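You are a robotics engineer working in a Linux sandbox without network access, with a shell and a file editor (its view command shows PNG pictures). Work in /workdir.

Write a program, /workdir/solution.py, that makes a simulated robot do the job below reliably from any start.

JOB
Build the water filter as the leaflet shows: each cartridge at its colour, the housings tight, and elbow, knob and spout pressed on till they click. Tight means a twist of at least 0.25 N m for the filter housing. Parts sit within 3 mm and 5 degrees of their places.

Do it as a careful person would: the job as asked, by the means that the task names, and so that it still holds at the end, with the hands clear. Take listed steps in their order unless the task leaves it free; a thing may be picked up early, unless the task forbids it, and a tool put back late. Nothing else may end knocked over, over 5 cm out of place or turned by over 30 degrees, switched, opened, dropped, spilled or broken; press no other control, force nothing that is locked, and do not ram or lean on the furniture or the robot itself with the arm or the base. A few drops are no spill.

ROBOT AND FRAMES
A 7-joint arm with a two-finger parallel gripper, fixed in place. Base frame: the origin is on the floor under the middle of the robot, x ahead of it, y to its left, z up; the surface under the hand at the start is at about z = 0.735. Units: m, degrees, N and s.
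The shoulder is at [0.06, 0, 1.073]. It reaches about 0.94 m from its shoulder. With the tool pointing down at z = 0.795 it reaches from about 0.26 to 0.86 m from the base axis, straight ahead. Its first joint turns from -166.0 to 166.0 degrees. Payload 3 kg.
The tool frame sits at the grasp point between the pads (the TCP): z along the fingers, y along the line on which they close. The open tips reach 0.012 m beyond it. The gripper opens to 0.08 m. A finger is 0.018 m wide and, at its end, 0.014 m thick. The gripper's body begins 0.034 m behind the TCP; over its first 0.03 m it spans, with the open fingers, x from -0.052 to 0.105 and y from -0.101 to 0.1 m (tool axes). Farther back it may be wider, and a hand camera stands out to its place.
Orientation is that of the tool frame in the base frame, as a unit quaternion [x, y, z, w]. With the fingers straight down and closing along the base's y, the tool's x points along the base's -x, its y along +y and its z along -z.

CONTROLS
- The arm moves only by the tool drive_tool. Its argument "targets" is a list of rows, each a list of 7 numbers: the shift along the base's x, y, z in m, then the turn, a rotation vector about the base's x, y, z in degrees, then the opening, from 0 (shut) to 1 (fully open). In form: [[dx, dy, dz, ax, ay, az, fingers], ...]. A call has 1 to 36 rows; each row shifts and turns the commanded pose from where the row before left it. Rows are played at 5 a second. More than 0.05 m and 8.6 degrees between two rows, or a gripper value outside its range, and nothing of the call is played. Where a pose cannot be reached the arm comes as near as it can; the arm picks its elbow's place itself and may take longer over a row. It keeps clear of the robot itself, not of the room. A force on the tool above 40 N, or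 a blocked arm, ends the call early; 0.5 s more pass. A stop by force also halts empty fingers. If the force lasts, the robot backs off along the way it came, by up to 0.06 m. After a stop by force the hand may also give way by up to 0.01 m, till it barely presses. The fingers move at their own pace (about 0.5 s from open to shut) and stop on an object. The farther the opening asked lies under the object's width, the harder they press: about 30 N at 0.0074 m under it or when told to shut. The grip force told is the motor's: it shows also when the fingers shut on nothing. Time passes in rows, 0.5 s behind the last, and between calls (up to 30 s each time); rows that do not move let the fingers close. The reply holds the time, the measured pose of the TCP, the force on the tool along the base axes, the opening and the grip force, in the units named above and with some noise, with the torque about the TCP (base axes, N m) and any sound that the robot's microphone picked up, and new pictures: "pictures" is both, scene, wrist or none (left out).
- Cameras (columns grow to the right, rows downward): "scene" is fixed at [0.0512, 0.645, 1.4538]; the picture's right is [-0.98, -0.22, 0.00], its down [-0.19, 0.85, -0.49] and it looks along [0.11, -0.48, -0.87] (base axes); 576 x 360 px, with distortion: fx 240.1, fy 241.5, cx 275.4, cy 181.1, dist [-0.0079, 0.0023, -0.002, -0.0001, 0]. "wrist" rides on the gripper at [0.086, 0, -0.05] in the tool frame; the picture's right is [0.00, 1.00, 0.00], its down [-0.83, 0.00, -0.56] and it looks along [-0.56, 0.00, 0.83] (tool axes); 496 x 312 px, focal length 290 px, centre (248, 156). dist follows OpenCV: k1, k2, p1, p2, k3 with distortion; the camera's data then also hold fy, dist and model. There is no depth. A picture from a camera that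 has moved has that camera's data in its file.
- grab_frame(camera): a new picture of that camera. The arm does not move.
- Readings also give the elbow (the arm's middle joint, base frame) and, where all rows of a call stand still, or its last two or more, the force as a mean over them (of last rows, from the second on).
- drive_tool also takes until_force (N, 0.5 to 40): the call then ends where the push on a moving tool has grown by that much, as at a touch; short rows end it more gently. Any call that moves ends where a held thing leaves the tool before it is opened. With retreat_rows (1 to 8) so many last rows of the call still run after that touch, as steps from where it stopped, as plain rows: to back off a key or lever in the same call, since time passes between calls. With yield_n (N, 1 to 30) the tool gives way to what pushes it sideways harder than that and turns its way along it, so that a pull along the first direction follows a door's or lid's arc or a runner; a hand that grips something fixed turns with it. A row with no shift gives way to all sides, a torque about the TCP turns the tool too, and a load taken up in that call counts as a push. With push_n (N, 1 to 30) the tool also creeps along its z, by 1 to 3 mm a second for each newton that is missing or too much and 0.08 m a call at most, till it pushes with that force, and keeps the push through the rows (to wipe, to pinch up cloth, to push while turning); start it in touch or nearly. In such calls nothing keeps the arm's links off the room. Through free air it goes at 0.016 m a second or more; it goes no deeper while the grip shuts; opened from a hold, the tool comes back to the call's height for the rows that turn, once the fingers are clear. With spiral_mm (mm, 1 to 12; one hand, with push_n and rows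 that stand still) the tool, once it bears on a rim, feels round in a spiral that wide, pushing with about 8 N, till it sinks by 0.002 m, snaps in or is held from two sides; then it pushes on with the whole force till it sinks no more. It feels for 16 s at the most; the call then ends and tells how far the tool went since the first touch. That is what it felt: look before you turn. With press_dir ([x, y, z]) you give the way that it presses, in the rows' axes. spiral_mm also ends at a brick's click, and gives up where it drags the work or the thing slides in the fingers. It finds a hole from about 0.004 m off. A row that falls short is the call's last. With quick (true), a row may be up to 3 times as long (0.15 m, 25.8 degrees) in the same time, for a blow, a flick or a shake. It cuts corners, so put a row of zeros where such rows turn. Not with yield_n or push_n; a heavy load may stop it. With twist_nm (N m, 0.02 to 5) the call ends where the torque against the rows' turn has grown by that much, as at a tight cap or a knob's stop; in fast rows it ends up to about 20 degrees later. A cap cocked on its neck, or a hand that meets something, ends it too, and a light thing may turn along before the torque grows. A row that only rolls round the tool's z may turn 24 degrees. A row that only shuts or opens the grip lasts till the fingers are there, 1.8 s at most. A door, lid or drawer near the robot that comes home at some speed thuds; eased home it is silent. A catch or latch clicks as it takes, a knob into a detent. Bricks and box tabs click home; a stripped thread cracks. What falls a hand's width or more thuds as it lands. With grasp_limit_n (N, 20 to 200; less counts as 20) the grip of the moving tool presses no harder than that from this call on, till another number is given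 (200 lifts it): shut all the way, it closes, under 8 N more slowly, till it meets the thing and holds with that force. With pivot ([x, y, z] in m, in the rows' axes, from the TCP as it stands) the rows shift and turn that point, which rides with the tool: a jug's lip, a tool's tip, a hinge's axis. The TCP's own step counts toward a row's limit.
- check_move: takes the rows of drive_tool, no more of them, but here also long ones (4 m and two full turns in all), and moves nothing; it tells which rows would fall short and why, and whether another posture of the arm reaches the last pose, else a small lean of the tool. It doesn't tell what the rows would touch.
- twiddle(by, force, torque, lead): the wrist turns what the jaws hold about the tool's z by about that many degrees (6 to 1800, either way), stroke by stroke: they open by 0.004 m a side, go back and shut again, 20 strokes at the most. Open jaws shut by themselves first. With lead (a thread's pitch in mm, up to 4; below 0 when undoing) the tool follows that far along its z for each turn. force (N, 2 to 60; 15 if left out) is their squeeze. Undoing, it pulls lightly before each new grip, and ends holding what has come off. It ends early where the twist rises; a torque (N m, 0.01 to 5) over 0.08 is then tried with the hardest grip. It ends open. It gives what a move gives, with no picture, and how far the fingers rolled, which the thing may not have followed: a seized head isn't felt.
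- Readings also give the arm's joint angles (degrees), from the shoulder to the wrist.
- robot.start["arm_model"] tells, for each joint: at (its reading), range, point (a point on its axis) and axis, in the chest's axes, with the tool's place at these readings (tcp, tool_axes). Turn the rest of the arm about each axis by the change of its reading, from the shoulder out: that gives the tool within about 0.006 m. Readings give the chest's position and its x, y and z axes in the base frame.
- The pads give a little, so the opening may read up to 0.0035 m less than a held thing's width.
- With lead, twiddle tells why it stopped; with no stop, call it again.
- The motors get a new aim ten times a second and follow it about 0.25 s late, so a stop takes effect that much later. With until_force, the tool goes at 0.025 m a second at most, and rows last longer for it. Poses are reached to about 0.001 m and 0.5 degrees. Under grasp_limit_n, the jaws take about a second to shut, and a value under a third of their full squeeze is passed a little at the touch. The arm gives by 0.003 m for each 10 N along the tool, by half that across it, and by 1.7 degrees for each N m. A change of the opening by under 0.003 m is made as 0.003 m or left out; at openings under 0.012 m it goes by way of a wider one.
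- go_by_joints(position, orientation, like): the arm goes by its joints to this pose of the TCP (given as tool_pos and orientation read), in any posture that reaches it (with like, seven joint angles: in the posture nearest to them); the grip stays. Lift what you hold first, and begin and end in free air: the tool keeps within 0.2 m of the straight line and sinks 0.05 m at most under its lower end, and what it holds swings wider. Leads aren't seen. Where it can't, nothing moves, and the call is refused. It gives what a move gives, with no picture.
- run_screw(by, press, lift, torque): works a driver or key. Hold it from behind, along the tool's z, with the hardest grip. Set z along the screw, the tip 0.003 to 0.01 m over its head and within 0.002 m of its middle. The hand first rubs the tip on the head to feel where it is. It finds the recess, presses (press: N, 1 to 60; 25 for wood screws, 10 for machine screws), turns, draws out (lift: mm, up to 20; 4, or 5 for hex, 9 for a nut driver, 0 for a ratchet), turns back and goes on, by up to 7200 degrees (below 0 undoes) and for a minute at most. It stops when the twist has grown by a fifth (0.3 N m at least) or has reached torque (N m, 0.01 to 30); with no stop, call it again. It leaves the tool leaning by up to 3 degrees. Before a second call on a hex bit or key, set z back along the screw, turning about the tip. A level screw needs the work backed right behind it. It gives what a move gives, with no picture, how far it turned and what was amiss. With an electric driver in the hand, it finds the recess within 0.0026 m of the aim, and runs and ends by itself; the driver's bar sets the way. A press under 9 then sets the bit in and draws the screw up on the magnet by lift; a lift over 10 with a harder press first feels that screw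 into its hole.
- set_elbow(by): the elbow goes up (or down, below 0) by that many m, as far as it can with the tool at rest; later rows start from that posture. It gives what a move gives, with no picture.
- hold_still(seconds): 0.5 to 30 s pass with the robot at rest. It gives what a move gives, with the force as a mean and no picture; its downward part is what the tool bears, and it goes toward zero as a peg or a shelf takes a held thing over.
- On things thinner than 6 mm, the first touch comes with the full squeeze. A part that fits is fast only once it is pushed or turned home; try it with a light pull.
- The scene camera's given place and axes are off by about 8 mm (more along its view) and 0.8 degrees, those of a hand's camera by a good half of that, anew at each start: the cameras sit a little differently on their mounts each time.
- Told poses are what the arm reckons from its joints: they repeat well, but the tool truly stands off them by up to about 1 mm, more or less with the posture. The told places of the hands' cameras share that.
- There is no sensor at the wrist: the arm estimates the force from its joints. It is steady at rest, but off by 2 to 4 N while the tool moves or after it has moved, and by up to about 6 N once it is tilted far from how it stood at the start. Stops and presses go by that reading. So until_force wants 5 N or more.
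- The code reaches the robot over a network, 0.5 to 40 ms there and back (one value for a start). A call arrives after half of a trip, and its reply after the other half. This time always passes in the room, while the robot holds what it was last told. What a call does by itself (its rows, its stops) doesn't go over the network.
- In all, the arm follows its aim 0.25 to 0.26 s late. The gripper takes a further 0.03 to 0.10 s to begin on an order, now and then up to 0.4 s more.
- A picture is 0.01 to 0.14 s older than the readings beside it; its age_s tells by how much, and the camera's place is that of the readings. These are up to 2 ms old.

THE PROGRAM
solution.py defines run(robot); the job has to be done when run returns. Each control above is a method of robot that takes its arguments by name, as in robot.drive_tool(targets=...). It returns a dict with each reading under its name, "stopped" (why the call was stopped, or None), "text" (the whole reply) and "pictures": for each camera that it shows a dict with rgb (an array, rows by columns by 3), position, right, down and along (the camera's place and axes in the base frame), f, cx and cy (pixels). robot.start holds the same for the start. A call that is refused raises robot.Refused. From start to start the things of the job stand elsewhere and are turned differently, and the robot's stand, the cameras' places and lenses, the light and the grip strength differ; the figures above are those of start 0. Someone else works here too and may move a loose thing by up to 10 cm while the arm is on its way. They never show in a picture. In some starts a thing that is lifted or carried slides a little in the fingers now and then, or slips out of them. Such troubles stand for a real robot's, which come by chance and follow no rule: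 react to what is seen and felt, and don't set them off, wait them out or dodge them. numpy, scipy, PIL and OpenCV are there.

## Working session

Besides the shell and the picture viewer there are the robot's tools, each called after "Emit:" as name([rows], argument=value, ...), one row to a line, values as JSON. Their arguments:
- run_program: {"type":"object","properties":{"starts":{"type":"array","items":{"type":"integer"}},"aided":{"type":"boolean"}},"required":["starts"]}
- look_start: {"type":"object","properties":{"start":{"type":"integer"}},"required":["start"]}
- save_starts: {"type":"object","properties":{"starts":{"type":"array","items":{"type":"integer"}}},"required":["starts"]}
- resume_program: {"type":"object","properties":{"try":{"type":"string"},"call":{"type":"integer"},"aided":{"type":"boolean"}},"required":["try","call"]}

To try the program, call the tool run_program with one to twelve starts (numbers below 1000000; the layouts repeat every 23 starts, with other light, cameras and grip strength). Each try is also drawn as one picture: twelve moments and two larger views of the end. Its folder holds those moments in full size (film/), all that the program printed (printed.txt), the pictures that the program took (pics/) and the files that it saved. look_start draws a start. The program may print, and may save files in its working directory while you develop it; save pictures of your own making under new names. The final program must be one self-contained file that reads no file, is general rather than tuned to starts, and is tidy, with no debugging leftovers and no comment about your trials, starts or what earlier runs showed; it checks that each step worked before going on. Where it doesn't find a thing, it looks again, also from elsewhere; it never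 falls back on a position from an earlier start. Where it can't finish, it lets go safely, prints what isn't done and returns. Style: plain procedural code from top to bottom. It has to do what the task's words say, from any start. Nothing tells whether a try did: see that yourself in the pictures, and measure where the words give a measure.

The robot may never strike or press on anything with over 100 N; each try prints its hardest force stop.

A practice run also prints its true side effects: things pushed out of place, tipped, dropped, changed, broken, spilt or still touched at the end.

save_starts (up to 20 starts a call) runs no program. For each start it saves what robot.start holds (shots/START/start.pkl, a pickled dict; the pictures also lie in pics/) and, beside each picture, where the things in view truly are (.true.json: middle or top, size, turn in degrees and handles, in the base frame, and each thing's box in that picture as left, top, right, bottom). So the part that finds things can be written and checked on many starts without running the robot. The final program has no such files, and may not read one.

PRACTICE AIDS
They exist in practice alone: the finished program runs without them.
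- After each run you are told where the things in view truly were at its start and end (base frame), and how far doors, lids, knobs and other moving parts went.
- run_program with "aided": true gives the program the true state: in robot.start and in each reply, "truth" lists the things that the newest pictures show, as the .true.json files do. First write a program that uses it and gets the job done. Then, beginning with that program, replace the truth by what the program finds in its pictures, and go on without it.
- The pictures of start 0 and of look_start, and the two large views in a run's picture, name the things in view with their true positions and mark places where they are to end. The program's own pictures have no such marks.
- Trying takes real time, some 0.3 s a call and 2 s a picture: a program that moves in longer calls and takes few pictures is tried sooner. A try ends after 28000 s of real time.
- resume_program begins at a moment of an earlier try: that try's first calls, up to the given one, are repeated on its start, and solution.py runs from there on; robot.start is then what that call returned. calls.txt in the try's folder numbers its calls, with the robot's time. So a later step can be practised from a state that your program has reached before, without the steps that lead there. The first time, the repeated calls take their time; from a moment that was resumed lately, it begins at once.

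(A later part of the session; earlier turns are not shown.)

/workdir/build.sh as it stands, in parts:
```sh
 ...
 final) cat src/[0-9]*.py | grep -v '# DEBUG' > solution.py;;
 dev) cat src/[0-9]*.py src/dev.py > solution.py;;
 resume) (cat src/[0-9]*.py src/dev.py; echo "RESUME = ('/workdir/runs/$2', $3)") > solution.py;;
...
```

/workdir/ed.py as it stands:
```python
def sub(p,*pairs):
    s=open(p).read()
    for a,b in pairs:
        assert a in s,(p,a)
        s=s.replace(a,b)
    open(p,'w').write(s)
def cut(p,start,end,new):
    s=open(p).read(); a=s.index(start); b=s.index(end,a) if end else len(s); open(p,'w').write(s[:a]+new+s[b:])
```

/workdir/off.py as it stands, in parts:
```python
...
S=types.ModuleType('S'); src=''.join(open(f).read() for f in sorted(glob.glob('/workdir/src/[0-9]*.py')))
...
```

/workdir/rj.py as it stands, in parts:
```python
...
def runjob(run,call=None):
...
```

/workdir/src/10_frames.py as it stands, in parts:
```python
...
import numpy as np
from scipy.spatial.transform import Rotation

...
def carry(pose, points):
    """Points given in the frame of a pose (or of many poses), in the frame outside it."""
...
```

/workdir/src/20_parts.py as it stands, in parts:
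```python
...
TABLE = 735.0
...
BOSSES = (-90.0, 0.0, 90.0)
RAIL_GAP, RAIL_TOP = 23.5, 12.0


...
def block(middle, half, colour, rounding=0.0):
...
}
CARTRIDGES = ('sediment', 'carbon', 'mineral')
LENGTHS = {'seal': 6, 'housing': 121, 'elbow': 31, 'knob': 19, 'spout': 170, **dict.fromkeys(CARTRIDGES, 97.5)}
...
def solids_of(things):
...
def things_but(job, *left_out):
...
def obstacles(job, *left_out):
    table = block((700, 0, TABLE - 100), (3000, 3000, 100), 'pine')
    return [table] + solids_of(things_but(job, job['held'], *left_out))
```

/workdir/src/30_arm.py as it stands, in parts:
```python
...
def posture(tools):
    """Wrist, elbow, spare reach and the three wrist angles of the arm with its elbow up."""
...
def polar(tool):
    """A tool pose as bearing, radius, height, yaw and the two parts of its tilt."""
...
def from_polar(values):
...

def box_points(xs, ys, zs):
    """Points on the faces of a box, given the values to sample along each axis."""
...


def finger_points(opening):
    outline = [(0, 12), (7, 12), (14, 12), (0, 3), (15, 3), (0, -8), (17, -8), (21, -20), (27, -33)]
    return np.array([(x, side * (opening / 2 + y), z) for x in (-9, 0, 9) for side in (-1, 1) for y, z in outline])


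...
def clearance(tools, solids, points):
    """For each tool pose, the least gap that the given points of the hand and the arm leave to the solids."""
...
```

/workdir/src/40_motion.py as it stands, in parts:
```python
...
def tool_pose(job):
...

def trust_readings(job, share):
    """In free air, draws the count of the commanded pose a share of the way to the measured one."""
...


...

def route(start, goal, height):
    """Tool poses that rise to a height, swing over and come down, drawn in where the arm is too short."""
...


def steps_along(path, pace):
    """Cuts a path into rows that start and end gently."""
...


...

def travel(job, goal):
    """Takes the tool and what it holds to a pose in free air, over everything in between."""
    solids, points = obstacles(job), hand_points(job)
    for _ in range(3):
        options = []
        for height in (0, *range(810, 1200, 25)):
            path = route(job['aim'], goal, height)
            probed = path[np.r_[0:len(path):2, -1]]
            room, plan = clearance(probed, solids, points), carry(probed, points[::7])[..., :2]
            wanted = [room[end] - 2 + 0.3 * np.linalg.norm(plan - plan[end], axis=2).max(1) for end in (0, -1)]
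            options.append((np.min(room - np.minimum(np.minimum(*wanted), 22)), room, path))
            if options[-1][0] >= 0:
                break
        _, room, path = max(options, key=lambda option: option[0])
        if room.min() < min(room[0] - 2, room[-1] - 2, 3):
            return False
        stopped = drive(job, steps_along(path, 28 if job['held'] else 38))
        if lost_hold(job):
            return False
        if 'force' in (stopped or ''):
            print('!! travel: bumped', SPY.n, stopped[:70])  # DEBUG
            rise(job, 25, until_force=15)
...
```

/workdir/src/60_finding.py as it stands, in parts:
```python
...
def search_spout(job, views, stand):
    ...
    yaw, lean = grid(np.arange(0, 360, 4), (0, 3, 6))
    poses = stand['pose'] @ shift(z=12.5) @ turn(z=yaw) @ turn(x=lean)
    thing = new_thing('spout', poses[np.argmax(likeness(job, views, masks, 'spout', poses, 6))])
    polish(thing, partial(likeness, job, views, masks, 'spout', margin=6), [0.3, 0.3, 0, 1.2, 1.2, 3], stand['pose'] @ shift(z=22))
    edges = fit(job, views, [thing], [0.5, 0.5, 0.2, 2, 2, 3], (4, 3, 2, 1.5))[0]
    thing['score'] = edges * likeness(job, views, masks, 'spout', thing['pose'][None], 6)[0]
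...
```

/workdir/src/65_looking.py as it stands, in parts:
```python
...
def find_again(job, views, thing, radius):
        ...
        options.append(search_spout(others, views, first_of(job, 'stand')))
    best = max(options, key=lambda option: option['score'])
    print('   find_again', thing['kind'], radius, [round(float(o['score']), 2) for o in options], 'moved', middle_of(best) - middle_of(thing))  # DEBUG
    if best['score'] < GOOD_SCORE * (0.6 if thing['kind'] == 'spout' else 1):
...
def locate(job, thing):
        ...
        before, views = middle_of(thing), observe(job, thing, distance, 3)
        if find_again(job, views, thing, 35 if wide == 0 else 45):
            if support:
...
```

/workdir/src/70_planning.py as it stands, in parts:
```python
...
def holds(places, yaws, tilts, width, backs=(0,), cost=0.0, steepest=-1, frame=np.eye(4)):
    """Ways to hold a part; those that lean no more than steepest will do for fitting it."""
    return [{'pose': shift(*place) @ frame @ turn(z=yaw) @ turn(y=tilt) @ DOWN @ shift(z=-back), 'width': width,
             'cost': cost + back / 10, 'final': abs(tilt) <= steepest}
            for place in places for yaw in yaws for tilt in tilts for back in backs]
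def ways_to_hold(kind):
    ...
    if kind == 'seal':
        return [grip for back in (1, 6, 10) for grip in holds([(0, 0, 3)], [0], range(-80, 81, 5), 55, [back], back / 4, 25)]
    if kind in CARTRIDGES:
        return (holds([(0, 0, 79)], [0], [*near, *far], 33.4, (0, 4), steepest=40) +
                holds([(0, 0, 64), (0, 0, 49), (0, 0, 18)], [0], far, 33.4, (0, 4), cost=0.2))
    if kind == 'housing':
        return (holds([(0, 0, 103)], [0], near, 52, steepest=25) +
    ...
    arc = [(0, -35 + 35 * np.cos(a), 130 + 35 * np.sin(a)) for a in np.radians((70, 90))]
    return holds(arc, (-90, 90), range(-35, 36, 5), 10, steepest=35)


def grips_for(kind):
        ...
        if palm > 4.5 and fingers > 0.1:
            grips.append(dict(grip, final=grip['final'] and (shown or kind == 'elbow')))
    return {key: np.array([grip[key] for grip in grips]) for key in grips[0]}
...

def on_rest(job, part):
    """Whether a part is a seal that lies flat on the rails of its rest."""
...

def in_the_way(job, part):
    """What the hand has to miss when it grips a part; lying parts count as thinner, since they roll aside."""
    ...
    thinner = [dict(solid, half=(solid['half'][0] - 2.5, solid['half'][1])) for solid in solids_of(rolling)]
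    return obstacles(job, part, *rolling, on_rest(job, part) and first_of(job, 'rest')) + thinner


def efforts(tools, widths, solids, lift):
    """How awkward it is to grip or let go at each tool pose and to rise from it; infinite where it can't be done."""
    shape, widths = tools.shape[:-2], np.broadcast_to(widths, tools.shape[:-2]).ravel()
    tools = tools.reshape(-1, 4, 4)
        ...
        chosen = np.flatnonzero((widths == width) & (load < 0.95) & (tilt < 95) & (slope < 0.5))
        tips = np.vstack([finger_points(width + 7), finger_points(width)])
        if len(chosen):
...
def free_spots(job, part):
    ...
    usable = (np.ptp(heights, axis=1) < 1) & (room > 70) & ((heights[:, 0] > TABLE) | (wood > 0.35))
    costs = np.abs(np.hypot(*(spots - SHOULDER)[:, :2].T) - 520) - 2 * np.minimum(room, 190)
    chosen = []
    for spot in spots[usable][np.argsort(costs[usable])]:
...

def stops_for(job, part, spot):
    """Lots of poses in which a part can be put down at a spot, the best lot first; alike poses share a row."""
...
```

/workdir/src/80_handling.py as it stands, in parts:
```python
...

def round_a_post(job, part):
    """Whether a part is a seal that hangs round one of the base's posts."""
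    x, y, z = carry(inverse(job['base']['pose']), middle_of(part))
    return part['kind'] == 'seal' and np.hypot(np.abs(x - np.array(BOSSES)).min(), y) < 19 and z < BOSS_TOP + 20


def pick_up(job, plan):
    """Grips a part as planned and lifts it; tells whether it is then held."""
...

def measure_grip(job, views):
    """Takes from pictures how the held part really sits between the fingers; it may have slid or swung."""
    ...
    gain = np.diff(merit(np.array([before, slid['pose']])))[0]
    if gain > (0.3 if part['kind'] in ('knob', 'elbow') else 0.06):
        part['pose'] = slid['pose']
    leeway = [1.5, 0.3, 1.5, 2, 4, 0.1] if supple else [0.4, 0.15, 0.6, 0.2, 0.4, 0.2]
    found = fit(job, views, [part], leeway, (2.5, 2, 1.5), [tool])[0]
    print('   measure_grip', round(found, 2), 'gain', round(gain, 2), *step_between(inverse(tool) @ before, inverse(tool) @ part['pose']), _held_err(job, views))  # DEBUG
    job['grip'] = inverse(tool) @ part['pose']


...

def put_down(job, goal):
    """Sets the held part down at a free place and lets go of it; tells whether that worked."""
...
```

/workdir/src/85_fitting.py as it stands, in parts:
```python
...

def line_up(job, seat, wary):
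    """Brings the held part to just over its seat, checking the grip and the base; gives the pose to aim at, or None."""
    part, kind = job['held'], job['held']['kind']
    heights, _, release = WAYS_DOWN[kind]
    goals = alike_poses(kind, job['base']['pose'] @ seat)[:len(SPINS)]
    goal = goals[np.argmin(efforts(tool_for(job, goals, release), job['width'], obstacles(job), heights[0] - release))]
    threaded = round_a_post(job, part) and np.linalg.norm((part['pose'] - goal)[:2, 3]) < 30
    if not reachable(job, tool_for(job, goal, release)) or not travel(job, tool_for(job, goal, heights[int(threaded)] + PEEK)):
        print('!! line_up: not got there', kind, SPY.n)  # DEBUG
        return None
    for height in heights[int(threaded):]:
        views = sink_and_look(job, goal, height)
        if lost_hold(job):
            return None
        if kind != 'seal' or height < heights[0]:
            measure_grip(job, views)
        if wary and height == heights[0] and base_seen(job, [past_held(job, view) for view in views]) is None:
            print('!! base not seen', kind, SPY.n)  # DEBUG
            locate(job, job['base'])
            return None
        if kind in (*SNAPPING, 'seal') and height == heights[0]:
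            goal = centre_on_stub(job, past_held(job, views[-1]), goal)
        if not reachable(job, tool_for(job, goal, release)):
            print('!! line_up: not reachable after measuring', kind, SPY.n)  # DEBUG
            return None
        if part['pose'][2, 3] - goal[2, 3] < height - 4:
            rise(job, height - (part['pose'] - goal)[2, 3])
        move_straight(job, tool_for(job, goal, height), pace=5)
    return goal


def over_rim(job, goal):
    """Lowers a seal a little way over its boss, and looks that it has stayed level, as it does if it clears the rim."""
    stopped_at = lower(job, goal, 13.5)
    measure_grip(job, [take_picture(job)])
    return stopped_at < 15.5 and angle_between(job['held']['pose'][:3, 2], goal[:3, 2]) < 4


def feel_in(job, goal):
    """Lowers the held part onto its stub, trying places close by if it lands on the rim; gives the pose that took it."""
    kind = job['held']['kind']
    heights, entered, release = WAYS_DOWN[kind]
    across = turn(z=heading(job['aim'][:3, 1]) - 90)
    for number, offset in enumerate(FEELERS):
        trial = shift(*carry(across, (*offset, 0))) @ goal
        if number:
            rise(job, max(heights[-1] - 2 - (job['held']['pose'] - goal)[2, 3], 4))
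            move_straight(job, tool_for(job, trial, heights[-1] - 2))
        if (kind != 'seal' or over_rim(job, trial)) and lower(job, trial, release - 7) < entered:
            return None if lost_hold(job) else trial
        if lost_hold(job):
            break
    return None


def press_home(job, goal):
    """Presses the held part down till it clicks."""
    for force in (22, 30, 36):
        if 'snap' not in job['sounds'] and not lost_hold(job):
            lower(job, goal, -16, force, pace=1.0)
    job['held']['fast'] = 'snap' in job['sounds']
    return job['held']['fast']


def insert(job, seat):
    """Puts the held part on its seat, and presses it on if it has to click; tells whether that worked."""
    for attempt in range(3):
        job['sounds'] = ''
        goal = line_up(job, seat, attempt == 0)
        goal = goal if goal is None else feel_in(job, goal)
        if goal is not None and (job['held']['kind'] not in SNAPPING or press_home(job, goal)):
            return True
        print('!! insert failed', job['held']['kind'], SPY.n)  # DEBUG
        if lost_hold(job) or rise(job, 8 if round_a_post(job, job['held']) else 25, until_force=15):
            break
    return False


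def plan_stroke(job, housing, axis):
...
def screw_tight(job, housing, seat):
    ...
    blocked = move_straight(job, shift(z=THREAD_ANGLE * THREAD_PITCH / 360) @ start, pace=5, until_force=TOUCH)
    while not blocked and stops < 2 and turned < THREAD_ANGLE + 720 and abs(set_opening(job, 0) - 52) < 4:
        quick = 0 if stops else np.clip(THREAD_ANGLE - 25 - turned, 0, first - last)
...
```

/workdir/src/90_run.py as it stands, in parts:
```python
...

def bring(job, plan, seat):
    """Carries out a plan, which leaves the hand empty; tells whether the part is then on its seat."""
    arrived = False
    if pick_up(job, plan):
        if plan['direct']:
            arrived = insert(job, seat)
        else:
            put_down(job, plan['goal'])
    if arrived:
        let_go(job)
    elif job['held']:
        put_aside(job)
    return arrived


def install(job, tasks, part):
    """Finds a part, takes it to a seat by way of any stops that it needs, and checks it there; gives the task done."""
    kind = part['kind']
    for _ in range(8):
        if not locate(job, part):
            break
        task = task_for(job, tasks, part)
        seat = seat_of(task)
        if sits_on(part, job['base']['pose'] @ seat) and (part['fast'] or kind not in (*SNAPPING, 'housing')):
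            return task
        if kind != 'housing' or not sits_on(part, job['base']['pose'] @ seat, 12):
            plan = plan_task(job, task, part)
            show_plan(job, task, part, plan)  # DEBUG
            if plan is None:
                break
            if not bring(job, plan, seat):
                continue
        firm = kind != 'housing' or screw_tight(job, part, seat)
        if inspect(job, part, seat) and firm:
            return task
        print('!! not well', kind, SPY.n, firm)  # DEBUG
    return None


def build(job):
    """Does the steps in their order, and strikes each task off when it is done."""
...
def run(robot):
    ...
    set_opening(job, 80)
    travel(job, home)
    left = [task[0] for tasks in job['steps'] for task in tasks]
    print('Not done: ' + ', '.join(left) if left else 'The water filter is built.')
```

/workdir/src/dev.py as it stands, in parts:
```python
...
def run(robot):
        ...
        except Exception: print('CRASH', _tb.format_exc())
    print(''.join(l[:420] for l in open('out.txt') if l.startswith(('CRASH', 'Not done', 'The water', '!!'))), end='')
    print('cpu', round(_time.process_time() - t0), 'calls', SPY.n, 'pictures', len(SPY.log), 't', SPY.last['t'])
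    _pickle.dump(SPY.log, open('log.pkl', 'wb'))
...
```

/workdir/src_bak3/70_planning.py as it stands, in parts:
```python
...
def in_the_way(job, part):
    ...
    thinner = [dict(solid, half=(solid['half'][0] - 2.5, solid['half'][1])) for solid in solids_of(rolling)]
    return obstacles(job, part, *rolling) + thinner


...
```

```bash
cd /workdir && python3 - <<'EOF'
from ed import *
# ---- parts
sub('src/20_parts.py',
("RAIL_GAP, RAIL_TOP = 23.5, 12.0\n","RAIL_TOP = 12.0\n"),
("CARTRIDGES = ('sediment',","CHANNEL = [block((0, 0, 1.5), (125, 12, 1.5), 'white')] + [block((0, y, 6), (125, 3, 6), 'white') for y in (-15, 15)]\nCARTRIDGES = ('sediment',"),
("""    table = block((700, 0, TABLE - 100), (3000, 3000, 100), 'pine')
    return [table] + solids_of(things_but(job, job['held'], *left_out))
""","""    table = block((700, 0, TABLE - 100), (3000, 3000, 100), 'pine')
    things = things_but(job, job['held'], *left_out)
    return [table] + solids_of([dict(thing, shape=CHANNEL) if thing['kind'] == 'rest' else thing for thing in things])
"""))
# ---- arm
sub('src/30_arm.py',
("for x in (-9, 0, 9) for side in (-1, 1) for y, z in outline])","for x in (-9, -3, 3, 9) for side in (-1, 1) for y, z in outline])"),
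("""def box_points(""","""def drawn_in(values):
    \"\"\"Tool poses for rows of polar values, drawn towards the robot where the arm is too short.\"\"\"
    values = np.array(values)
    for _ in range(4):
        values[:, 1] -= np.maximum(4 - posture(from_polar(values))['spare'], 0)
    return from_polar(values)


def box_points("""))
# ---- motion
cut('src/40_motion.py','def route(','def steps_along(','''def polar_lengths(corners):
    """Lengths of the legs between rows of polar values, with turns counted as lengths too."""
    return np.abs(np.diff(corners, axis=0) / [np.degrees(1 / corners[:, 1].max()), 1, 1, 0.3, 0.25, 0.25]).max(1)


def route(job, goal):
    """Tool poses that lead to a goal over everything in between, with a held part kept low; None if there is no room."""
    solids, points = obstacles(job), hand_points(job)
    ends = np.array([polar(job['aim']), polar(goal)])
    line = np.linspace(*ends, int(polar_lengths(ends * [1, 1, 0, 1, 1, 1])[0] / 12) + 2)
    line[1:-1, 2] = ends[:, 2].min() if job['held'] else ends[:, 2].max()
    plan, spare = carry(from_polar(line), points[::7])[..., :2], clearance(from_polar(ends), solids, points) - 2
    wanted = np.minimum(*[spare[end] + 0.3 * np.linalg.norm(plan - plan[end], axis=2).max(1) for end in (0, -1)])
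    for _ in range(24):
        tight = clearance(drawn_in(line), solids, points) < np.minimum(wanted, 22)
        if not tight[1:-1].any():
            break
        line[1:-1, 2] += 15 * tight[1:-1] * (line[1:-1, 2] < 1180)
        line[:, 2] = np.minimum(np.maximum.accumulate(line[:, 2]), np.maximum.accumulate(line[::-1, 2])[::-1])
    line[:, 2] = maximum_filter1d(line[:, 2], 3)
    corners = np.vstack([ends[0], line, ends[1]])
    marks = np.r_[0, np.cumsum(polar_lengths(corners) + 1e-6)]
    samples = np.linspace(0, marks[-1], int(marks[-1] / 5) + 2)
    path = drawn_in(np.stack([np.interp(samples, marks, column) for column in corners.T], 1))
    path[[0, -1]] = job['aim'], goal
    return path if clearance(path, solids, points).min() >= min(*spare, 3) else None


''')
cut('src/40_motion.py','def travel(',None,'''def travel(job, goal):
    """Takes the tool and what it holds to a pose in free air; tells whether it got there."""
    for _ in range(3):
        path = route(job, goal)
        if path is None:
            print('!! travel: no route', SPY.n)  # DEBUG
            return False
        stopped = drive(job, steps_along(path, 24 if job['held'] else 38))
        if lost_hold(job):
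            return False
        if 'force' in (stopped or ''):
            print('!! travel: bumped', SPY.n, stopped[:70])  # DEBUG
            rise(job, 25, until_force=15)
            return False
        arrived = separation(tool_pose(job), goal) < 3
        trust_readings(job, 0.75 if arrived else 1)
        if arrived and not stopped:
            return True
    return separation(tool_pose(job), goal) < 5

''')
sub('src/40_motion.py',
("""def trust_readings(""","""def shut(job):
    \"\"\"Shuts the fingers, once more if a jolt halts them, and tells how far apart they have come to rest.\"\"\"
    for _ in range(3):
        width = set_opening(job, 0)
        if not job['reply']['stopped']:
            break
    return width


def trust_readings("""))
sub('src/10_frames.py',("from scipy.spatial.transform","from scipy.ndimage import maximum_filter1d\nfrom scipy.spatial.transform"))
EOF
cat t_plan.py
```

```text
from off import *
import sys
ST=[('seal',(x,0,47),40) for x in S.BOSSES]+[(k,(x,0,52),32) for k,x in zip(S.CARTRIDGES,S.BOSSES)]+[('housing',(x,0,49),113) for x in S.BOSSES]+[('elbow',(-157,0,34),25),('knob',(157,-27,34),22),('spout',(157,24,34),30)]
def go(run):
    V=load(run); T=pickle.load(open(run+'/things.pkl','rb'))
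    for t in T: t['shape']=S.SHAPES[t['kind']]; t['misses']=[]
    job=dict(things=T,held=None,mount=np.load(run+'/mount2.npy'),survey=V,base=T[0]); S.measure_light(job,V)
    out=[]; t0=time.time(); done=[]
    todo=list(ST)
    while todo:
      for kind,p,rise in todo:
        seat=job['base']['pose']@S.shift(*p)
        c=[t for t in T if t['kind']==kind and not any(t is d for d in done)]
        plans=[(S.plan_move(job,t,seat,rise),t) for t in c]
        ok=[q for q in plans if q[0]]
        if ok or kind not in S.CARTRIDGES or sum(t[0] in S.CARTRIDGES for t in todo)==1: break
      todo.remove((kind,p,rise))
      if 1:
        part=min(ok,key=lambda q:q[0]['cost'])[1] if ok else c[0]
        o=kind[:3]
        for n in range(5):
            pl=S.plan_move(job,part,seat,rise) if n else [q[0] for q in plans if q[1] is part][0]
            if not pl: o+=' FAIL'; break
            g=S.inverse(pl['pose'])@pl['tool']; th=np.degrees(np.arctan2(-g[2,0]*-1,-g[2,2]))
            o+=f" c{pl['cost']:.1f}(t{th:.0f},h{g[2,3]:.0f}"+(f",y{S.heading(g[:3,1])-90:.0f}" if kind in S.KEYED else '')+')'
            if pl['direct']: break
            part['pose']=pl['goal']
            if .9<part['pose'][2,2]<.99: part['pose']=S.shift(*part['pose'][:3,3]-[0,0,2.7])@S.turn(z=S.heading(part['pose'][:3,0])); o+='r'
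            o+='>S' if S.upright(part) else '>L'
        part['pose']=seat@S.shift(z={'seal':-13,'housing':-9}.get(kind,0)); done.append(part); out.append(o)
    print(run[-7:],' | '.join(out),round(time.time()-t0),flush=True)
for run in SURV:
    if len(sys.argv)>1 and run.split('start')[1] not in sys.argv[1:]: continue
    go(run)
```

```bash
cd /workdir && python3 - <<'EOF'
from ed import *
P='src/70_planning.py'
sub(P,
("""'width': width,
             'cost': cost + back / 10, 'final': abs(tilt) <= steepest}""","""'width': width,
             'back': back, 'cost': cost + back / 10, 'final': abs(tilt) <= steepest}"""),
("""        return [grip for back in (1, 6, 10) for grip in holds([(0, 0, 3)], [0], range(-80, 81, 5), 55, [back], back / 4, 25)]
""","""        return (holds([(0, 0, 3)], [0], range(-80, 81, 5), 55, (3, 6, 10), steepest=25) +
                holds([(x, 0, 3) for x in (-3, -1.5, 1.5, 3)], [0], range(-15, 16, 5), 55, [3], cost=0.4, steepest=25))
"""),
("""                holds([(0, 0, 64), (0, 0, 49), (0, 0, 18)], [0], far, 33.4, (0, 4), cost=0.2))
""","""                holds([(0, 0, 64), (0, 0, 49), (0, 0, 18)], [0], far, 33.4, (0, 4), cost=0.2) +
                holds([(0, 0, 49)], [0], (-100, -90, -80, 80, 90, 100), 33.4, (7, 9), cost=4))
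"""),
("""    return holds(arc, (-90, 90), range(-35, 36, 5), 10, steepest=35)
""","""    return (holds(arc, (-90, 90), range(-35, 36, 5), 10, steepest=35) +
            holds([(0, 0, 65), (0, 0, 100)], range(0, 360, 20), (-90, -70, -50, 50, 70, 90), 10, (0, 6), cost=4, steepest=90))
"""),
("(shown or kind == 'elbow')","(shown or kind in KEYED)"),
("""    return obstacles(job, part, *rolling, on_rest(job, part) and first_of(job, 'rest')) + thinner
""","""    return obstacles(job, part, *rolling) + thinner
"""),
("""def efforts(tools, widths, solids, lift):
    \"\"\"How awkward it is to grip or let go at each tool pose and to rise from it; infinite where it can't be done.\"\"\"
""","""def efforts(tools, widths, solids, lift, squash=0):
    \"\"\"How awkward it is to grip or let go at each tool pose and to rise from it; infinite where it can't be done.

    squash tells how much farther than its width the fingers close on a soft part.
    \"\"\"
"""),
("""np.vstack([finger_points(width + 7), finger_points(width)])""","""np.vstack([finger_points(width + play) for play in (7, *range(-squash, 1, 10))])"""),
("""    costs = np.abs(np.hypot(*(spots - SHOULDER)[:, :2].T) - 520) - 2 * np.minimum(room, 190)
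""","""    ways = [np.linalg.norm(spots - place, axis=1) for place in (middle_of(part), middle_of(job['base']))]
    costs = np.abs(np.hypot(*(spots - SHOULDER)[:, :2].T) - 520) - 2 * np.minimum(room, 170) + 0.25 * sum(ways)
"""),
("""def on_rest(job, part):""","""def round_a_post(job, part):
    \"\"\"Whether a part is a seal that hangs round one of the base's posts.\"\"\"
    x, y, z = carry(inverse(job['base']['pose']), middle_of(part))
    return part['kind'] == 'seal' and np.hypot(np.abs(x - np.array(BOSSES)).min(), y) < 19 and z < BOSS_TOP + 20


def on_rest(job, part):"""))
cut(P,'def stops_for(',None,'''def stops_for(job, part):
    """Lots of poses in which a part can be put down, the best lot first; alike poses share a row."""
    kind, lots = part['kind'], []
    if kind == 'spout':
        return [(first_of(job, 'stand')['pose'] @ shift(z=13) @ SPINS)[:, None]]
    if kind == 'seal':
        rest = first_of(job, 'rest')
        places = rest['pose'] @ shift(np.arange(-90, 91, 15), 0, RAIL_TOP)
        free = gaps(places[:, :3, 3], solids_of(things_but(job, part, rest, first_of(job, 'board')))) > 42
        lots += [places[free, None] @ turn(z=np.add(*grid((90, 270), range(-30, 31, 15))))] * bool(free.any())
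    for spot in free_spots(job, part):
        ways = [shift(*spot) @ way for way in resting_ways(kind)[:1 if kind == 'seal' else 3]]
        if kind == 'elbow':
            on_rim = [ways[0][::2] @ shift(z=2.7) @ turn(x=lean) for lean in (-12, 12)]
            lots += [poses[:, None] for poses in (ways[0], np.vstack(on_rim), np.vstack(ways[1:])[::2])]
        else:
            lots += [(ways[0] @ SPINS)[None]] + [way[::2, None] @ turn(z=[0, 180]) for way in ways[1:]]
    return lots


def plan_move(job, part, seat, lift):
    """The best way to bring a part to its seat, or else to a stop from which it can be taken further; or None.

    A seal is squashed in the grip until it is round a post, and only a deep grip keeps it as it springs back.
    """
    kind, solids, rest = part['kind'], in_the_way(job, part), first_of(job, 'rest')['pose']
    pose = shift(*part['pose'][:3, 3]) @ turn(z=heading(rest[:3, 0])) if on_rest(job, part) else part['pose']
    grips, poses = grips_for(kind), alike_poses(kind, pose)
    tools, widths, final = poses[:, None] @ grips['pose'], grips['width'], grips['final']
    squash = 30 if kind == 'seal' and not round_a_post(job, part) else 0
    picking = efforts(tools, widths, solids, 40 if squash or kind != 'seal' else 11, squash) + grips['cost']
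    for miss in part['misses']:
        picking += 2 * (separation(tools.reshape(-1, 4, 4), miss) < 12).reshape(picking.shape)
    if not np.isfinite(picking).any():
        return None
    seats = alike_poses(kind, seat)[:len(SPINS)]
    placing = np.full((len(seats), len(final)), np.inf)
    placing[:, final] = efforts(seats[:, None] @ grips['pose'][final], widths[final], solids, lift)
    placing += 15 * (squash > 0) * (grips['back'] > 3)
    ahead, goals, direct, tables = placing.min(0), seats[placing.argmin(0)], final.copy(), []
    for stops in [] if kind == 'seal' and not squash else stops_for(job, part):
        if (picking + ahead).min() < 6 + 5 * len(tables):
            break
        tables.append((stops, efforts(stops[:, :, None] @ grips['pose'], widths, solids, 40, squash)))
        for stops, table in tables * 3:
            onward = (table + grips['cost'] + ahead).min((1, 2), keepdims=True)
            through = (table + onward + 2).reshape(-1, len(final))
            better = through.min(0) < ahead
            ahead[better], direct[better] = through.min(0)[better], False
            goals[better] = stops.reshape(-1, 4, 4)[through.argmin(0)[better]]
    spin, index = np.unravel_index(np.argmin(picking + ahead), picking.shape)
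    plan = {'cost': picking[spin, index] + ahead[index], 'part': part, 'pose': poses[spin], 'tool': tools[spin, index],
            'width': widths[index], 'goal': goals[index], 'direct': direct[index]}
    return plan if np.isfinite(plan['cost']) else None


def plan_push(job, part):
    """Two tool poses between which the shut fingers can push a hemmed-in part towards more room; or None."""
    body = np.vstack([skin(piece, 0) for piece in solids_of([part])])
    low, top = body[:, 2].min(), body[:, 2].max()
    beside = solids_of(things_but(job, part, first_of(job, 'board')))
    yaws, tilts = grid((0, 90, 180, 270), (-40, -20, 0, 20, 40))
    starts, ends, costs = [], [], []
    for spin in SPINS[::2]:
        way = spin[:3, 0]
        for level, length in zip(*grid((low - 1, (low + top) / 2, top - 10), (40, 80))):
            rooms = gaps(body + np.linspace(0, length, 6)[:, None, None] * way, beside).min(1)
            touched = body[body[:, 2] > level]
            middle = touched.mean(0)
            if rooms.min() > min(rooms[0], 0) - 1:
                tips = middle + way * (((touched - middle) @ way).min() - 20) + UP * (level - middle[2])
                tools = shift(*tips) @ spin @ turn(z=yaws) @ turn(y=tilts) @ DOWN @ shift(z=-12)
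                starts += list(tools)
                ends += list(shift(*way * (length + 10)) @ tools)
                costs += [length / 40 - min(rooms[-1], 45) / 8] * len(tools)
    if not costs:
        return None
    starts, ends = np.array(starts), np.array(ends)
    middles = shift(*((ends - starts)[:, :3, 3] / 2).T) @ starts
    costs = costs + efforts(np.array([starts, middles, ends]), 0, obstacles(job, part), 40).max(0)
    for miss in part['misses']:
        costs += 3 * (separation(starts, miss) < 40)
    best = np.argmin(costs)
    return (starts[best], ends[best]) if np.isfinite(costs[best]) else None

''')
H='src/80_handling.py'
cut(H,'def round_a_post(','def measure_grip(','''def threaded(job):
    """Whether the hand holds a seal that has sprung back, as it does round a post."""
    return job['held']['kind'] == 'seal' and job['reply']['gripper_width'] > 0.045


def pick_up(job, plan):
    """Grips a part as planned and lifts it; tells whether it is then held."""
    part, tool, width = plan['part'], plan['tool'], plan['width']
    set_opening(job, opening_for(job, part, tool, width))
    above = raised(tool, standoff(job, part, tool))
    if travel(job, above) and not still_there(job, part):
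        return False
    part['misses'].append(tool)
    if separation(tool_pose(job), above) > 5:
        print('!! pick_up: not reached', part['kind'], SPY.n)  # DEBUG
        return False
    move_straight(job, tool, pace=4, until_force=TOUCH)
    short = carry(inverse(tool_pose(job)), tool[:3, 3])
    if np.linalg.norm(short) > 3.2:
        print('!! pick_up: touched early', part['kind'], SPY.n, short, job['reply']['contact_force'])  # DEBUG
        move_straight(job, above, pace=12)
        return False
    set_opening(job, width + 1)
    reached = shut(job)
    print('   gripped', round(reached, 1), job['reply']['gripper_force'])  # DEBUG
    job.update(held=part, grip=shift(short[0], 0, short[2]) @ inverse(tool) @ plan['pose'], width=width)
    lift = (plan['pose'][:3, 2] if on_stand(job, part) else UP) * (11 if threaded(job) else 32)
    fits = -5 < reached - width < 4 or part['kind'] == 'seal' and 21 < reached < 29
    if not fits or move_straight(job, shift(*lift) @ job['aim'], 8, until_force=9):
        print('!! pick_up: bad grip', part['kind'], SPY.n, reached, job['reply']['stopped'])  # DEBUG
        move_straight(job, tool, pace=4, until_force=TOUCH)
        let_go(job)
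        return False
    part.update(misses=[], fast=False)
    return not lost_hold(job)


def push_free(job, part):
    """Pushes a part that can't be gripped where it is to a place with more room; tells whether there is such a push."""
    push = plan_push(job, part)
    if push is None:
        return False
    start, end = push
    print('!! push', part['kind'], SPY.n, start[:3, 3], end[:3, 3])  # DEBUG
    part['misses'].append(start)
    set_opening(job, 0)
    if travel(job, raised(start, standoff(job, part, start))):
        if not move_straight(job, start, pace=4, until_force=TOUCH):
            move_straight(job, end, pace=4, until_force=TOUCH)
            part['pose'] = shift(*(job['aim'] - start)[:3, 3]) @ part['pose']
        rise(job, 60)
    set_opening(job, 80)
    return True


''')
sub(H,
("""    if gain > (0.3 if part['kind'] in ('knob', 'elbow') else 0.06):
        part['pose'] = slid['pose']
    leeway = [1.5, 0.3, 1.5, 2, 4, 0.1] if supple else [0.4, 0.15, 0.6, 0.2, 0.4, 0.2]
    found = fit(job, views, [part], leeway, (2.5, 2, 1.5), [tool])[0]
    print('   measure_grip', round(found, 2),""","""    leeway = [1.5, 0.3, 1.5, 2, 4, 0.1] if supple else [0.4, 0.15, 0.6, 0.2, 0.4, 0.2]
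    found = [fit(job, views, [option], leeway, (2.5, 2, 1.5), [tool])[0] for option in (part, slid)]
    if gain > (0.3 if part['kind'] in ('knob', 'elbow') else 0.06) and found[1] > found[0]:
        part['pose'] = slid['pose']
    print('   measure_grip', np.round(found, 2),"""))
s=open(H).read(); a=s.index('def put_down('); tail=s[a:]; open(H,'w').write(s[:a].rstrip()+'\n\n')
sub(P,("def in_the_way(","""def on_stand(job, part):
    \"\"\"Whether a part is the spout and sits on the peg of its stand.\"\"\"
    return part['kind'] == 'spout' and part['pose'][2, 2] > 0.9


def in_the_way("""))
F='src/85_fitting.py'
cut(F,'def line_up(','def over_rim(','''def line_up(job, seat, wary):
    """Brings the held part to just over its seat, checking the grip and the base; gives the pose to aim at, or None."""
    part, kind = job['held'], job['held']['kind']
    heights, _, release = WAYS_DOWN[kind]
    goals = alike_poses(kind, job['base']['pose'] @ seat)[:len(SPINS)]
    if threaded(job):
        goal, stages = goals[np.argmin(separation(goals, part['pose']))], heights[1:]
        move_straight(job, tool_for(job, goal, stages[0]), pace=3, until_force=TOUCH)
    else:
        costs = efforts(tool_for(job, goals, release), job['width'], obstacles(job), heights[0] - release)
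        goal, stages = goals[np.argmin(costs)], heights
        if not reachable(job, tool_for(job, goal, release)) or not travel(job, tool_for(job, goal, heights[0] + PEEK)):
            print('!! line_up: not got there', kind, SPY.n)  # DEBUG
            return None
    for height in stages:
        views = sink_and_look(job, goal, height)
        if lost_hold(job):
            return None
        if kind != 'seal' or height < heights[0]:
            measure_grip(job, views)
        if wary and height == heights[0] and base_seen(job, [past_held(job, view) for view in views]) is None:
            print('!! base not seen', kind, SPY.n)  # DEBUG
            locate(job, job['base'])
            return None
        if kind in (*SNAPPING, 'seal') and height == heights[0]:
            goal = centre_on_stub(job, past_held(job, views[-1]), goal)
        if not reachable(job, tool_for(job, goal, release)):
            print('!! line_up: not reachable after measuring', kind, SPY.n)  # DEBUG
            return None
        if part['pose'][2, 3] - goal[2, 3] < height - 4:
            rise(job, height - (part['pose'] - goal)[2, 3])
        move_straight(job, tool_for(job, goal, height), pace=5)
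    return goal


''')
cut(F,'def feel_in(','def press_home(','''def feel_in(job, goal):
    """Lowers the held part onto its stub, feeling around if it lands on the rim; gives the pose that took it, or None."""
    part, kind = job['held'], job['held']['kind']
    heights, entered, release = WAYS_DOWN[kind]
    across, stubby = turn(z=heading(job['aim'][:3, 1]) - 90), kind in ('knob', 'elbow')
    for number, offset in enumerate(FEELERS[::5 if stubby else 1]):
        trial = shift(*carry(across, (*offset, 0))) @ goal
        if number:
            rise(job, max(heights[-1] - 2 - (part['pose'] - goal)[2, 3], 4))
            move_straight(job, tool_for(job, trial, heights[-1] - 2))
        if kind != 'seal' or over_rim(job, trial):
            if lower(job, trial, release - 25) >= entered and stubby and not lost_hold(job):
                pause(job, 3, push_n=9, spiral_mm=4, press_dir=[0, 0, -1])
                job['aim'], trial = tool_pose(job), shift(*(part['pose'] - trial)[:2, 3]) @ trial
                print('!! spiral', kind, SPY.n, (part['pose'] - goal)[:3, 3])  # DEBUG
            if (part['pose'] - goal)[2, 3] < entered and not lost_hold(job):
                return trial
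        if lost_hold(job):
            break
    return None


def put_down(job, goal):
    """Sets the held part down at a free place and lets go of it; tells whether that worked."""
    kind = job['held']['kind']
    height = {'seal': 20, 'spout': 30}.get(kind, 35)
    if not travel(job, tool_for(job, goal, height + PEEK)):
        return False
    views = sink_and_look(job, goal, height)
    if kind != 'seal' and not lost_hold(job):
        measure_grip(job, views)
    if lost_hold(job) or not reachable(job, tool_for(job, goal)) or move_straight(job, tool_for(job, goal, height), pace=10):
        return False
    if kind == 'spout':
        landed = feel_in(job, goal) is not None
    else:
        if lower(job, goal, 8, pace=5) < 10:
            lower(job, goal, -30)
        landed = bool(job['reply']['stopped']) and not lost_hold(job)
    if landed:
        let_go(job)
    return landed


def put_aside(job):
    """Frees the hand: sets the held part down at a free place, or else right below where it is."""
    part = job['held']
    for stops in [] if threaded(job) else stops_for(job, part):
        goals = stops.reshape(-1, 4, 4)
        costs = efforts(goals @ inverse(job['grip']), job['width'], obstacles(job), 35)
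        if lost_hold(job) or np.isfinite(costs.min()) and put_down(job, goals[np.argmin(costs)]):
            break
    if job['held'] and not lost_hold(job):
        move_straight(job, shift(z=TABLE - lowest_point(part) - 5) @ job['aim'], pace=3, until_force=TOUCH)
    if job['held']:
        let_go(job)


''')
sub(F,("rise(job, 8 if round_a_post(job, job['held']) else 25, until_force=15)","rise(job, 4 if threaded(job) else 25, until_force=15)"),
("abs(set_opening(job, 0) - 52) < 4","abs(shut(job) - 52) < 4"))
R='src/90_run.py'
cut(R,'def bring(','def build(','''def bring(job, plan, seat):
    """Carries out a plan, which leaves the hand empty; tells whether it went as planned."""
    done = pick_up(job, plan) and (insert(job, seat) if plan['direct'] else put_down(job, plan['goal']))
    if job['held']:
        (let_go if done else put_aside)(job)
    return done


def install(job, tasks, part):
    """Finds a part, takes it to a seat by way of any stops that it needs, and checks it there; gives the task done."""
    kind, smooth = part['kind'], True
    for _ in range(8):
        if not smooth:
            locate(job, job['base'])
        if not locate(job, part):
            break
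        task = task_for(job, tasks, part)
        seat = seat_of(task)
        if sits_on(part, job['base']['pose'] @ seat) and (part['fast'] or kind not in (*SNAPPING, 'housing')):
            return task
        if kind != 'housing' or not sits_on(part, job['base']['pose'] @ seat, 12):
            plan = plan_task(job, task, part)
            show_plan(job, task, part, plan)  # DEBUG
            if plan is None and not push_free(job, part):
                break
            smooth = plan is not None and bring(job, plan, seat)
            if not smooth or not plan['direct']:
                continue
        firm = kind != 'housing' or screw_tight(job, part, seat)
        smooth = inspect(job, part, seat) and firm
        if smooth:
            return task
        print('!! not well', kind, SPY.n, firm)  # DEBUG
    return None


''')
sub(R,("    travel(job, home)\n","    if not travel(job, home):\n        rise(job, 120, until_force=15)\n"))
L='src/65_looking.py'
sub(L,("if find_again(job, views, thing, 35 if wide == 0 else 45):","if find_again(job, views, thing, 60):"),
("""    best = max(options, key=lambda option: option['score'])
""","""    if thing['kind'] == 'base' and angle_between(options[0]['pose'][:3, 0], thing['pose'][:3, 0]) > 90:
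        options[0]['pose'] = options[0]['pose'] @ turn(z=180)
    best = max(options, key=lambda option: option['score'])
"""))
sub('src/60_finding.py',("stand['pose'] @ shift(z=12.5) @ turn(z=yaw)","stand['pose'] @ shift(z=13.5) @ turn(z=yaw)"),("[0.5, 0.5, 0.2, 2, 2, 3]","[0.5, 0.5, 0.8, 2, 2, 3]"))
sub('src/dev.py',("""    print(''.join(l[:420] for l in open('out.txt') if l.startswith(('CRASH', 'Not done', 'The water', '!!'))), end='')
""","""    text = open('out.txt').read(); marks = [' '.join(l[3:].split())[:48] for l in text.splitlines() if l.startswith('!!')]
    print(len(marks), '; '.join(marks[:12]), text[text.index('CRASH'):][-700:] if 'CRASH' in text else text.splitlines()[-1])
"""))
EOF
./build.sh dev && timeout 560 python3 t_plan.py 0 1 3 4 8 11 18 2>&1 | cut -c1-420
```

```text
_start0 sea c1.3(t5,h6) | sea c1.3(t5,h6) | sea c2.2(t-5,h6) | sed c1.7(t-30,h79) | car c0.1(t-5,h79) | min c4.5(t-60,h81)>S c0.4(t15,h79) | hou c0.1(t-5,h103) | hou c4.8(t90,h75)>S c0.4(t10,h103) | hou c10.0(t-110,h9)>L c5.3(t-50,h95)>S c0.4(t15,h103) | elb c3.9(t15,h24,y-190)>S c1.7(t50,h24,y-160) | kno c3.0(t-15,h16) | spo c0.4(t-15,h165,y90) 28
_start1 sea c1.3(t5,h6) | sea c1.3(t5,h6) | sea c1.4(t10,h6) | sed c0.7(t-20,h79) | car c0.1(t0,h79) | min c0.2(t-5,h79) | hou c0.3(t-5,h103) | hou c9.2(t-70,h94)>S c0.4(t10,h103) | hou c7.5(t90,h75)>S c0.4(t15,h103) | elb c15.2(t-80,h24,y-90)>L c9.6(t70,h25,y90)r>S c1.7(t50,h24,y-160) | kno c3.1(t-15,h16) | spo c0.4(t-15,h165,y90) 39
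_start3 sea c1.3(t15,h6) | sea c1.4(t10,h6) | sea c5.8(t25,h12)>S c1.3(t15,h6) | sed c0.2(t-5,h79) | car c0.1(t5,h79) | min c0.0(t5,h79) | hou c4.9(t90,h75)>S c0.1(t10,h103) | hou c4.5(t90,h75)>S c0.1(t10,h103) | hou c4.9(t-50,h95)>S c0.2(t15,h103) | elb c3.7(t15,h24,y-200)>S c1.5(t50,h24,y-200) | kno c1.9(t10,h16) | spo c0.1(t0,h163,y90) 42
_start4 sea c1.2(t10,h6) | sea c1.6(t5,h6) | sea c6.6(t5,h13)>S c1.3(t10,h6) | sed c2.5(t-30,h79) | car c0.0(t-0,h79) | min c0.1(t-10,h79) | hou c5.3(t90,h75)>S c0.2(t10,h103) | hou c5.0(t-50,h95)>S c0.3(t15,h103) | hou c6.4(t90,h75)>S c0.4(t10,h103) | elb c3.8(t15,h24,y-200)>S c1.6(t50,h24,y-180) | kno c2.6(t-15,h16) | spo c0.7(t-15,h165,y90) 37
start11 sea c1.6(t15,h6) | sea c1.6(t15,h6) | sea c4.0(t-5,h6) | sed c2.7(t-40,h79) | car c0.4(t-10,h79) | min c0.4(t-15,h79) | hou c0.4(t-15,h103) | hou c5.1(t90,h75)>S c0.5(t-15,h103) | hou c7.9(t80,h76)>S c0.6(t20,h103) | elb c16.7(t-85,h24,y-90)>L c11.2(t70,h25,y90)r>S c4.7(t20,h24,y-30)>S c2.3(t-30,h24,y30) | kno c3.6(t-15,h17) | spo c1.2(t-25,h165,y90) 27
start18 sea c1.2(t10,h6) | sea c1.2(t10,h6) | sea c7.2(t0,h13)>S c1.3(t10,h6) | sed c0.1(t0,h79) | car c0.2(t10,h79) | min c0.1(t0,h79) | hou c0.0(t-0,h103) | hou c4.6(t90,h75)>S c0.2(t10,h103) | hou c5.0(t-50,h95)>S c0.3(t10,h103) | elb c15.2(t-3,h16,y-3)>L c9.3(t70,h25,y90)r>S c2.4(t-20,h24,y-10) | kno c3.1(t35,h16) | spo c2.5(t-0,h165,y90) 42
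```

```bash
cd /workdir && python3 - <<'EOF'
from ed import *
P='src/70_planning.py'
sub(P,("55, (3, 6, 10), steepest=25)","55, (4, 7, 10), steepest=25)"),("55, [3], cost=0.4","55, [4], cost=0.4"),("(grips['back'] > 3)","(grips['back'] > 4)"),
("""            grips.append(dict(grip, final=grip['final'] and (shown or kind in KEYED)))
""","""            grips.append(dict(grip, final=grip['final'] and (shown or kind in KEYED),
                              cost=grip['cost'] + 2 * (kind == 'spout' and not shown)))
"""))
sub('src/20_parts.py',("block((0, 0, 1.5), (125, 12, 1.5), 'white')","block((0, 0, 2), (125, 12, 2), 'white')"))
EOF
cat > t3.py <<'EOF'
from rj import *
def show(pl):
    if not pl: return 'NO PLAN'
    g=S.inverse(pl['pose'])@pl['tool']
    return f"cost {pl['cost']:.1f} tilt {np.degrees(np.arctan2(g[2,0],-g[2,2])):.0f} g {g[:3,3]} "+('direct' if pl['direct'] else f"stop {pl['goal'][:3,3].round()} up {pl['goal'][2,2]:.2f}")
def near(job,p): return min(job['things'],key=lambda t:np.linalg.norm(S.middle_of(t)-p))
def push(job,part):
    t0=time.time(); p=S.plan_push(job,part)
    if p is None: return print('  no push')
    print('  push',p[0][:3,3],'->',p[1][:3,3],'z axis',p[0][:3,2],'part',S.middle_of(part),round(time.time()-t0,1))
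if __name__=='__main__':
    V,at=runjob('029_start13'); job=at(267); part=near(job,(502,498,766))
    print(show(S.plan_task(job,('sediment',-90,0),part))); push(job,part)
    V,at=runjob('029_start11'); job=at(438); part=near(job,(767,417,798))
    print(show(S.plan_task(job,('seal',90,0),part))); push(job,part)
    other=[t for t in job['things'] if t['kind']=='seal' and t is not part][0]
    print(S.middle_of(other),[ (t['centre'],t['tilt']) for v in V[139:142] for t in v['log']['truth'] if 'housing seal' in t['name']][:3])
    views=V[139:142]
    th=S.search(dict(job,things=S.things_but(job,other)),views,'seal',S.middle_of(part),100); print(S.middle_of(th),S.angle_between(th['pose'][:3,2],S.UP),th['score'])
    other['pose']=th['pose']; print(show(S.plan_task(job,('seal',0,0),other))); push(job,other)
    V,at=runjob('030_start10'); job=at(954); part=S.first_of(job,'spout'); job['survey']=runjob('029_start10')[0][:12]
    t0=time.time(); print(show(S.plan_task(job,('spout',157,24),part)),time.time()-t0); push(job,part)
EOF
python3 t3.py
```

```text
cost 11.4 tilt 80 g [ 8.86 -0.   50.56] stop [568. 116. 735.] up 1.00
  push [436.08 517.43 784.98] -> [484.38 504.49 784.98] z axis [ 0.  0. -1.] part [502.18 498.23 765.52] 0.3
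NO PLAN
  no pushTraceback (most recent call last):
  File "/workdir/t3.py", line 16, in <module>
    other=[t for t in job['things'] if t['kind']=='seal' and t is not part][0]
          ~~~~~~~~~~~~~~~~~~~~~~~~~~~~~~~~~~~~~~~~~~~~~~~~~~~~~~~~~~~~~~~~~^^^
IndexError: list index out of range
```

```bash
cd /workdir && grep -n "^\[\|inspect\|!!\|find_again" runs/029_start11/out.txt | cut -c1-150 | tail -32; python3 - <<'EOF'
from t3 import *
V,at=runjob('029_start11'); job=at(438)
print([(t['kind'],S.middle_of(t).round()) for t in job['things']], len(job['base']['shape']), job['steps'][0])
EOF
```

```text
141:   find_again seal 35 [0.52, 0.67] moved [ 0.19 -0.3  -0.11]
142:[345 p116] ('seal', 90.0, 0) at [756. 415. 795.] err [-0.26 -0.26  0.49] yaw -129.4 cost 4.2 tilt -10 h 9 yaw 0 direct
146:!! line_up: not got there seal 353
147:!! insert failed seal 353
148:!! dropped seal 353
149:   find_again seal 35 [0.25, 0.06] moved [ 6.69 -7.84  0.1 ]
150:   find_again rest 130 [0.56, 0.72] moved [ 0.95  0.68 -0.  ]
151:   find_again seal 220 [0.52, 0.17] moved [ 7.87 -9.36 12.27]
152:   find_again seal 45 [0.54, 0.62] moved [ 0.23 -0.37  0.65]
153:[373 p126] ('seal', 90.0, 0) at [764. 405. 797.] err [-0.07  0.55  0.2 ] yaw 79.5 cost 4.8 tilt -25 h 8 yaw 0 direct
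157:!! line_up: not got there seal 381
158:!! insert failed seal 381
159:!! dropped seal 381
160:   find_again seal 35 [0.63, 0.06] moved [-1.53  6.28 12.45]
161:[389 p130] ('seal', 90.0, 0) at [762. 412. 797.] err [0.38 0.55 0.73] yaw 106.0 cost 5.4 tilt -25 h 8 yaw 0 direct
165:!! line_up: not got there seal 397
166:!! insert failed seal 397
167:!! dropped seal 397
168:   find_again seal 35 [0.42, 0.18] moved [-4.44  0.79  7.84]
169:[405 p134] ('seal', 90.0, 0) at [758. 414. 792.] err [-0.09 -0.13 -0.87] yaw -75.2 cost 4.8 tilt -10 h 13 yaw 0 direct
173:!! line_up: not got there seal 413
174:!! insert failed seal 413
175:!! dropped seal 413
176:   find_again seal 35 [0.65, 0.21] moved [-1.11 -4.13 12.16]
177:[421 p138] ('seal', 90.0, 0) at [757. 410. 796.] err [-0.44  0.4   0.45] yaw 6.9 cost 3.0 tilt 15 h 4 yaw 0 direct
181:!! line_up: not got there seal 430
182:!! insert failed seal 430
183:!! dropped seal 430
184:   find_again seal 35 [0.59, 0.28] moved [ 7.05  2.54 13.23]
185:[438 p142] ('seal', 90.0, 0) at [767. 417. 798.] err [-0.29 -0.08  0.51] yaw 6.7 NO PLAN
186:   find_again seal 35 [0.59, 0.7] moved [ 0.24 -0.1  -0.32]
187:[444 p145] ('seal', 90.0, 0) at [767. 417. 797.] err [-0.05 -0.18  0.19] yaw 6.8 NO PLAN
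[('base', array([701., 485., 764.])), ('board', array([660., 433., 764.])), ('leaflet', array([660., 433., 764.])), ('stand', array([912., 276., 764.])), ('rest', array([531., 422., 764.])), ('seal', array([767., 417., 798.])), ('housing', array([422., 775., 765.])), ('housing', array([456., 581., 808.])), ('housing', array([367., 629., 773.])), ('carbon', array([716., 170., 796.])), ('mineral', array([762.,  34., 784.])), ('sediment', array([930., 151., 784.])), ('knob', array([700., 248., 757.])), ('elbow', array([680., 323., 760.])), ('spout', array([908., 276., 844.]))] 12 [('seal', 90.0, 0)]
```

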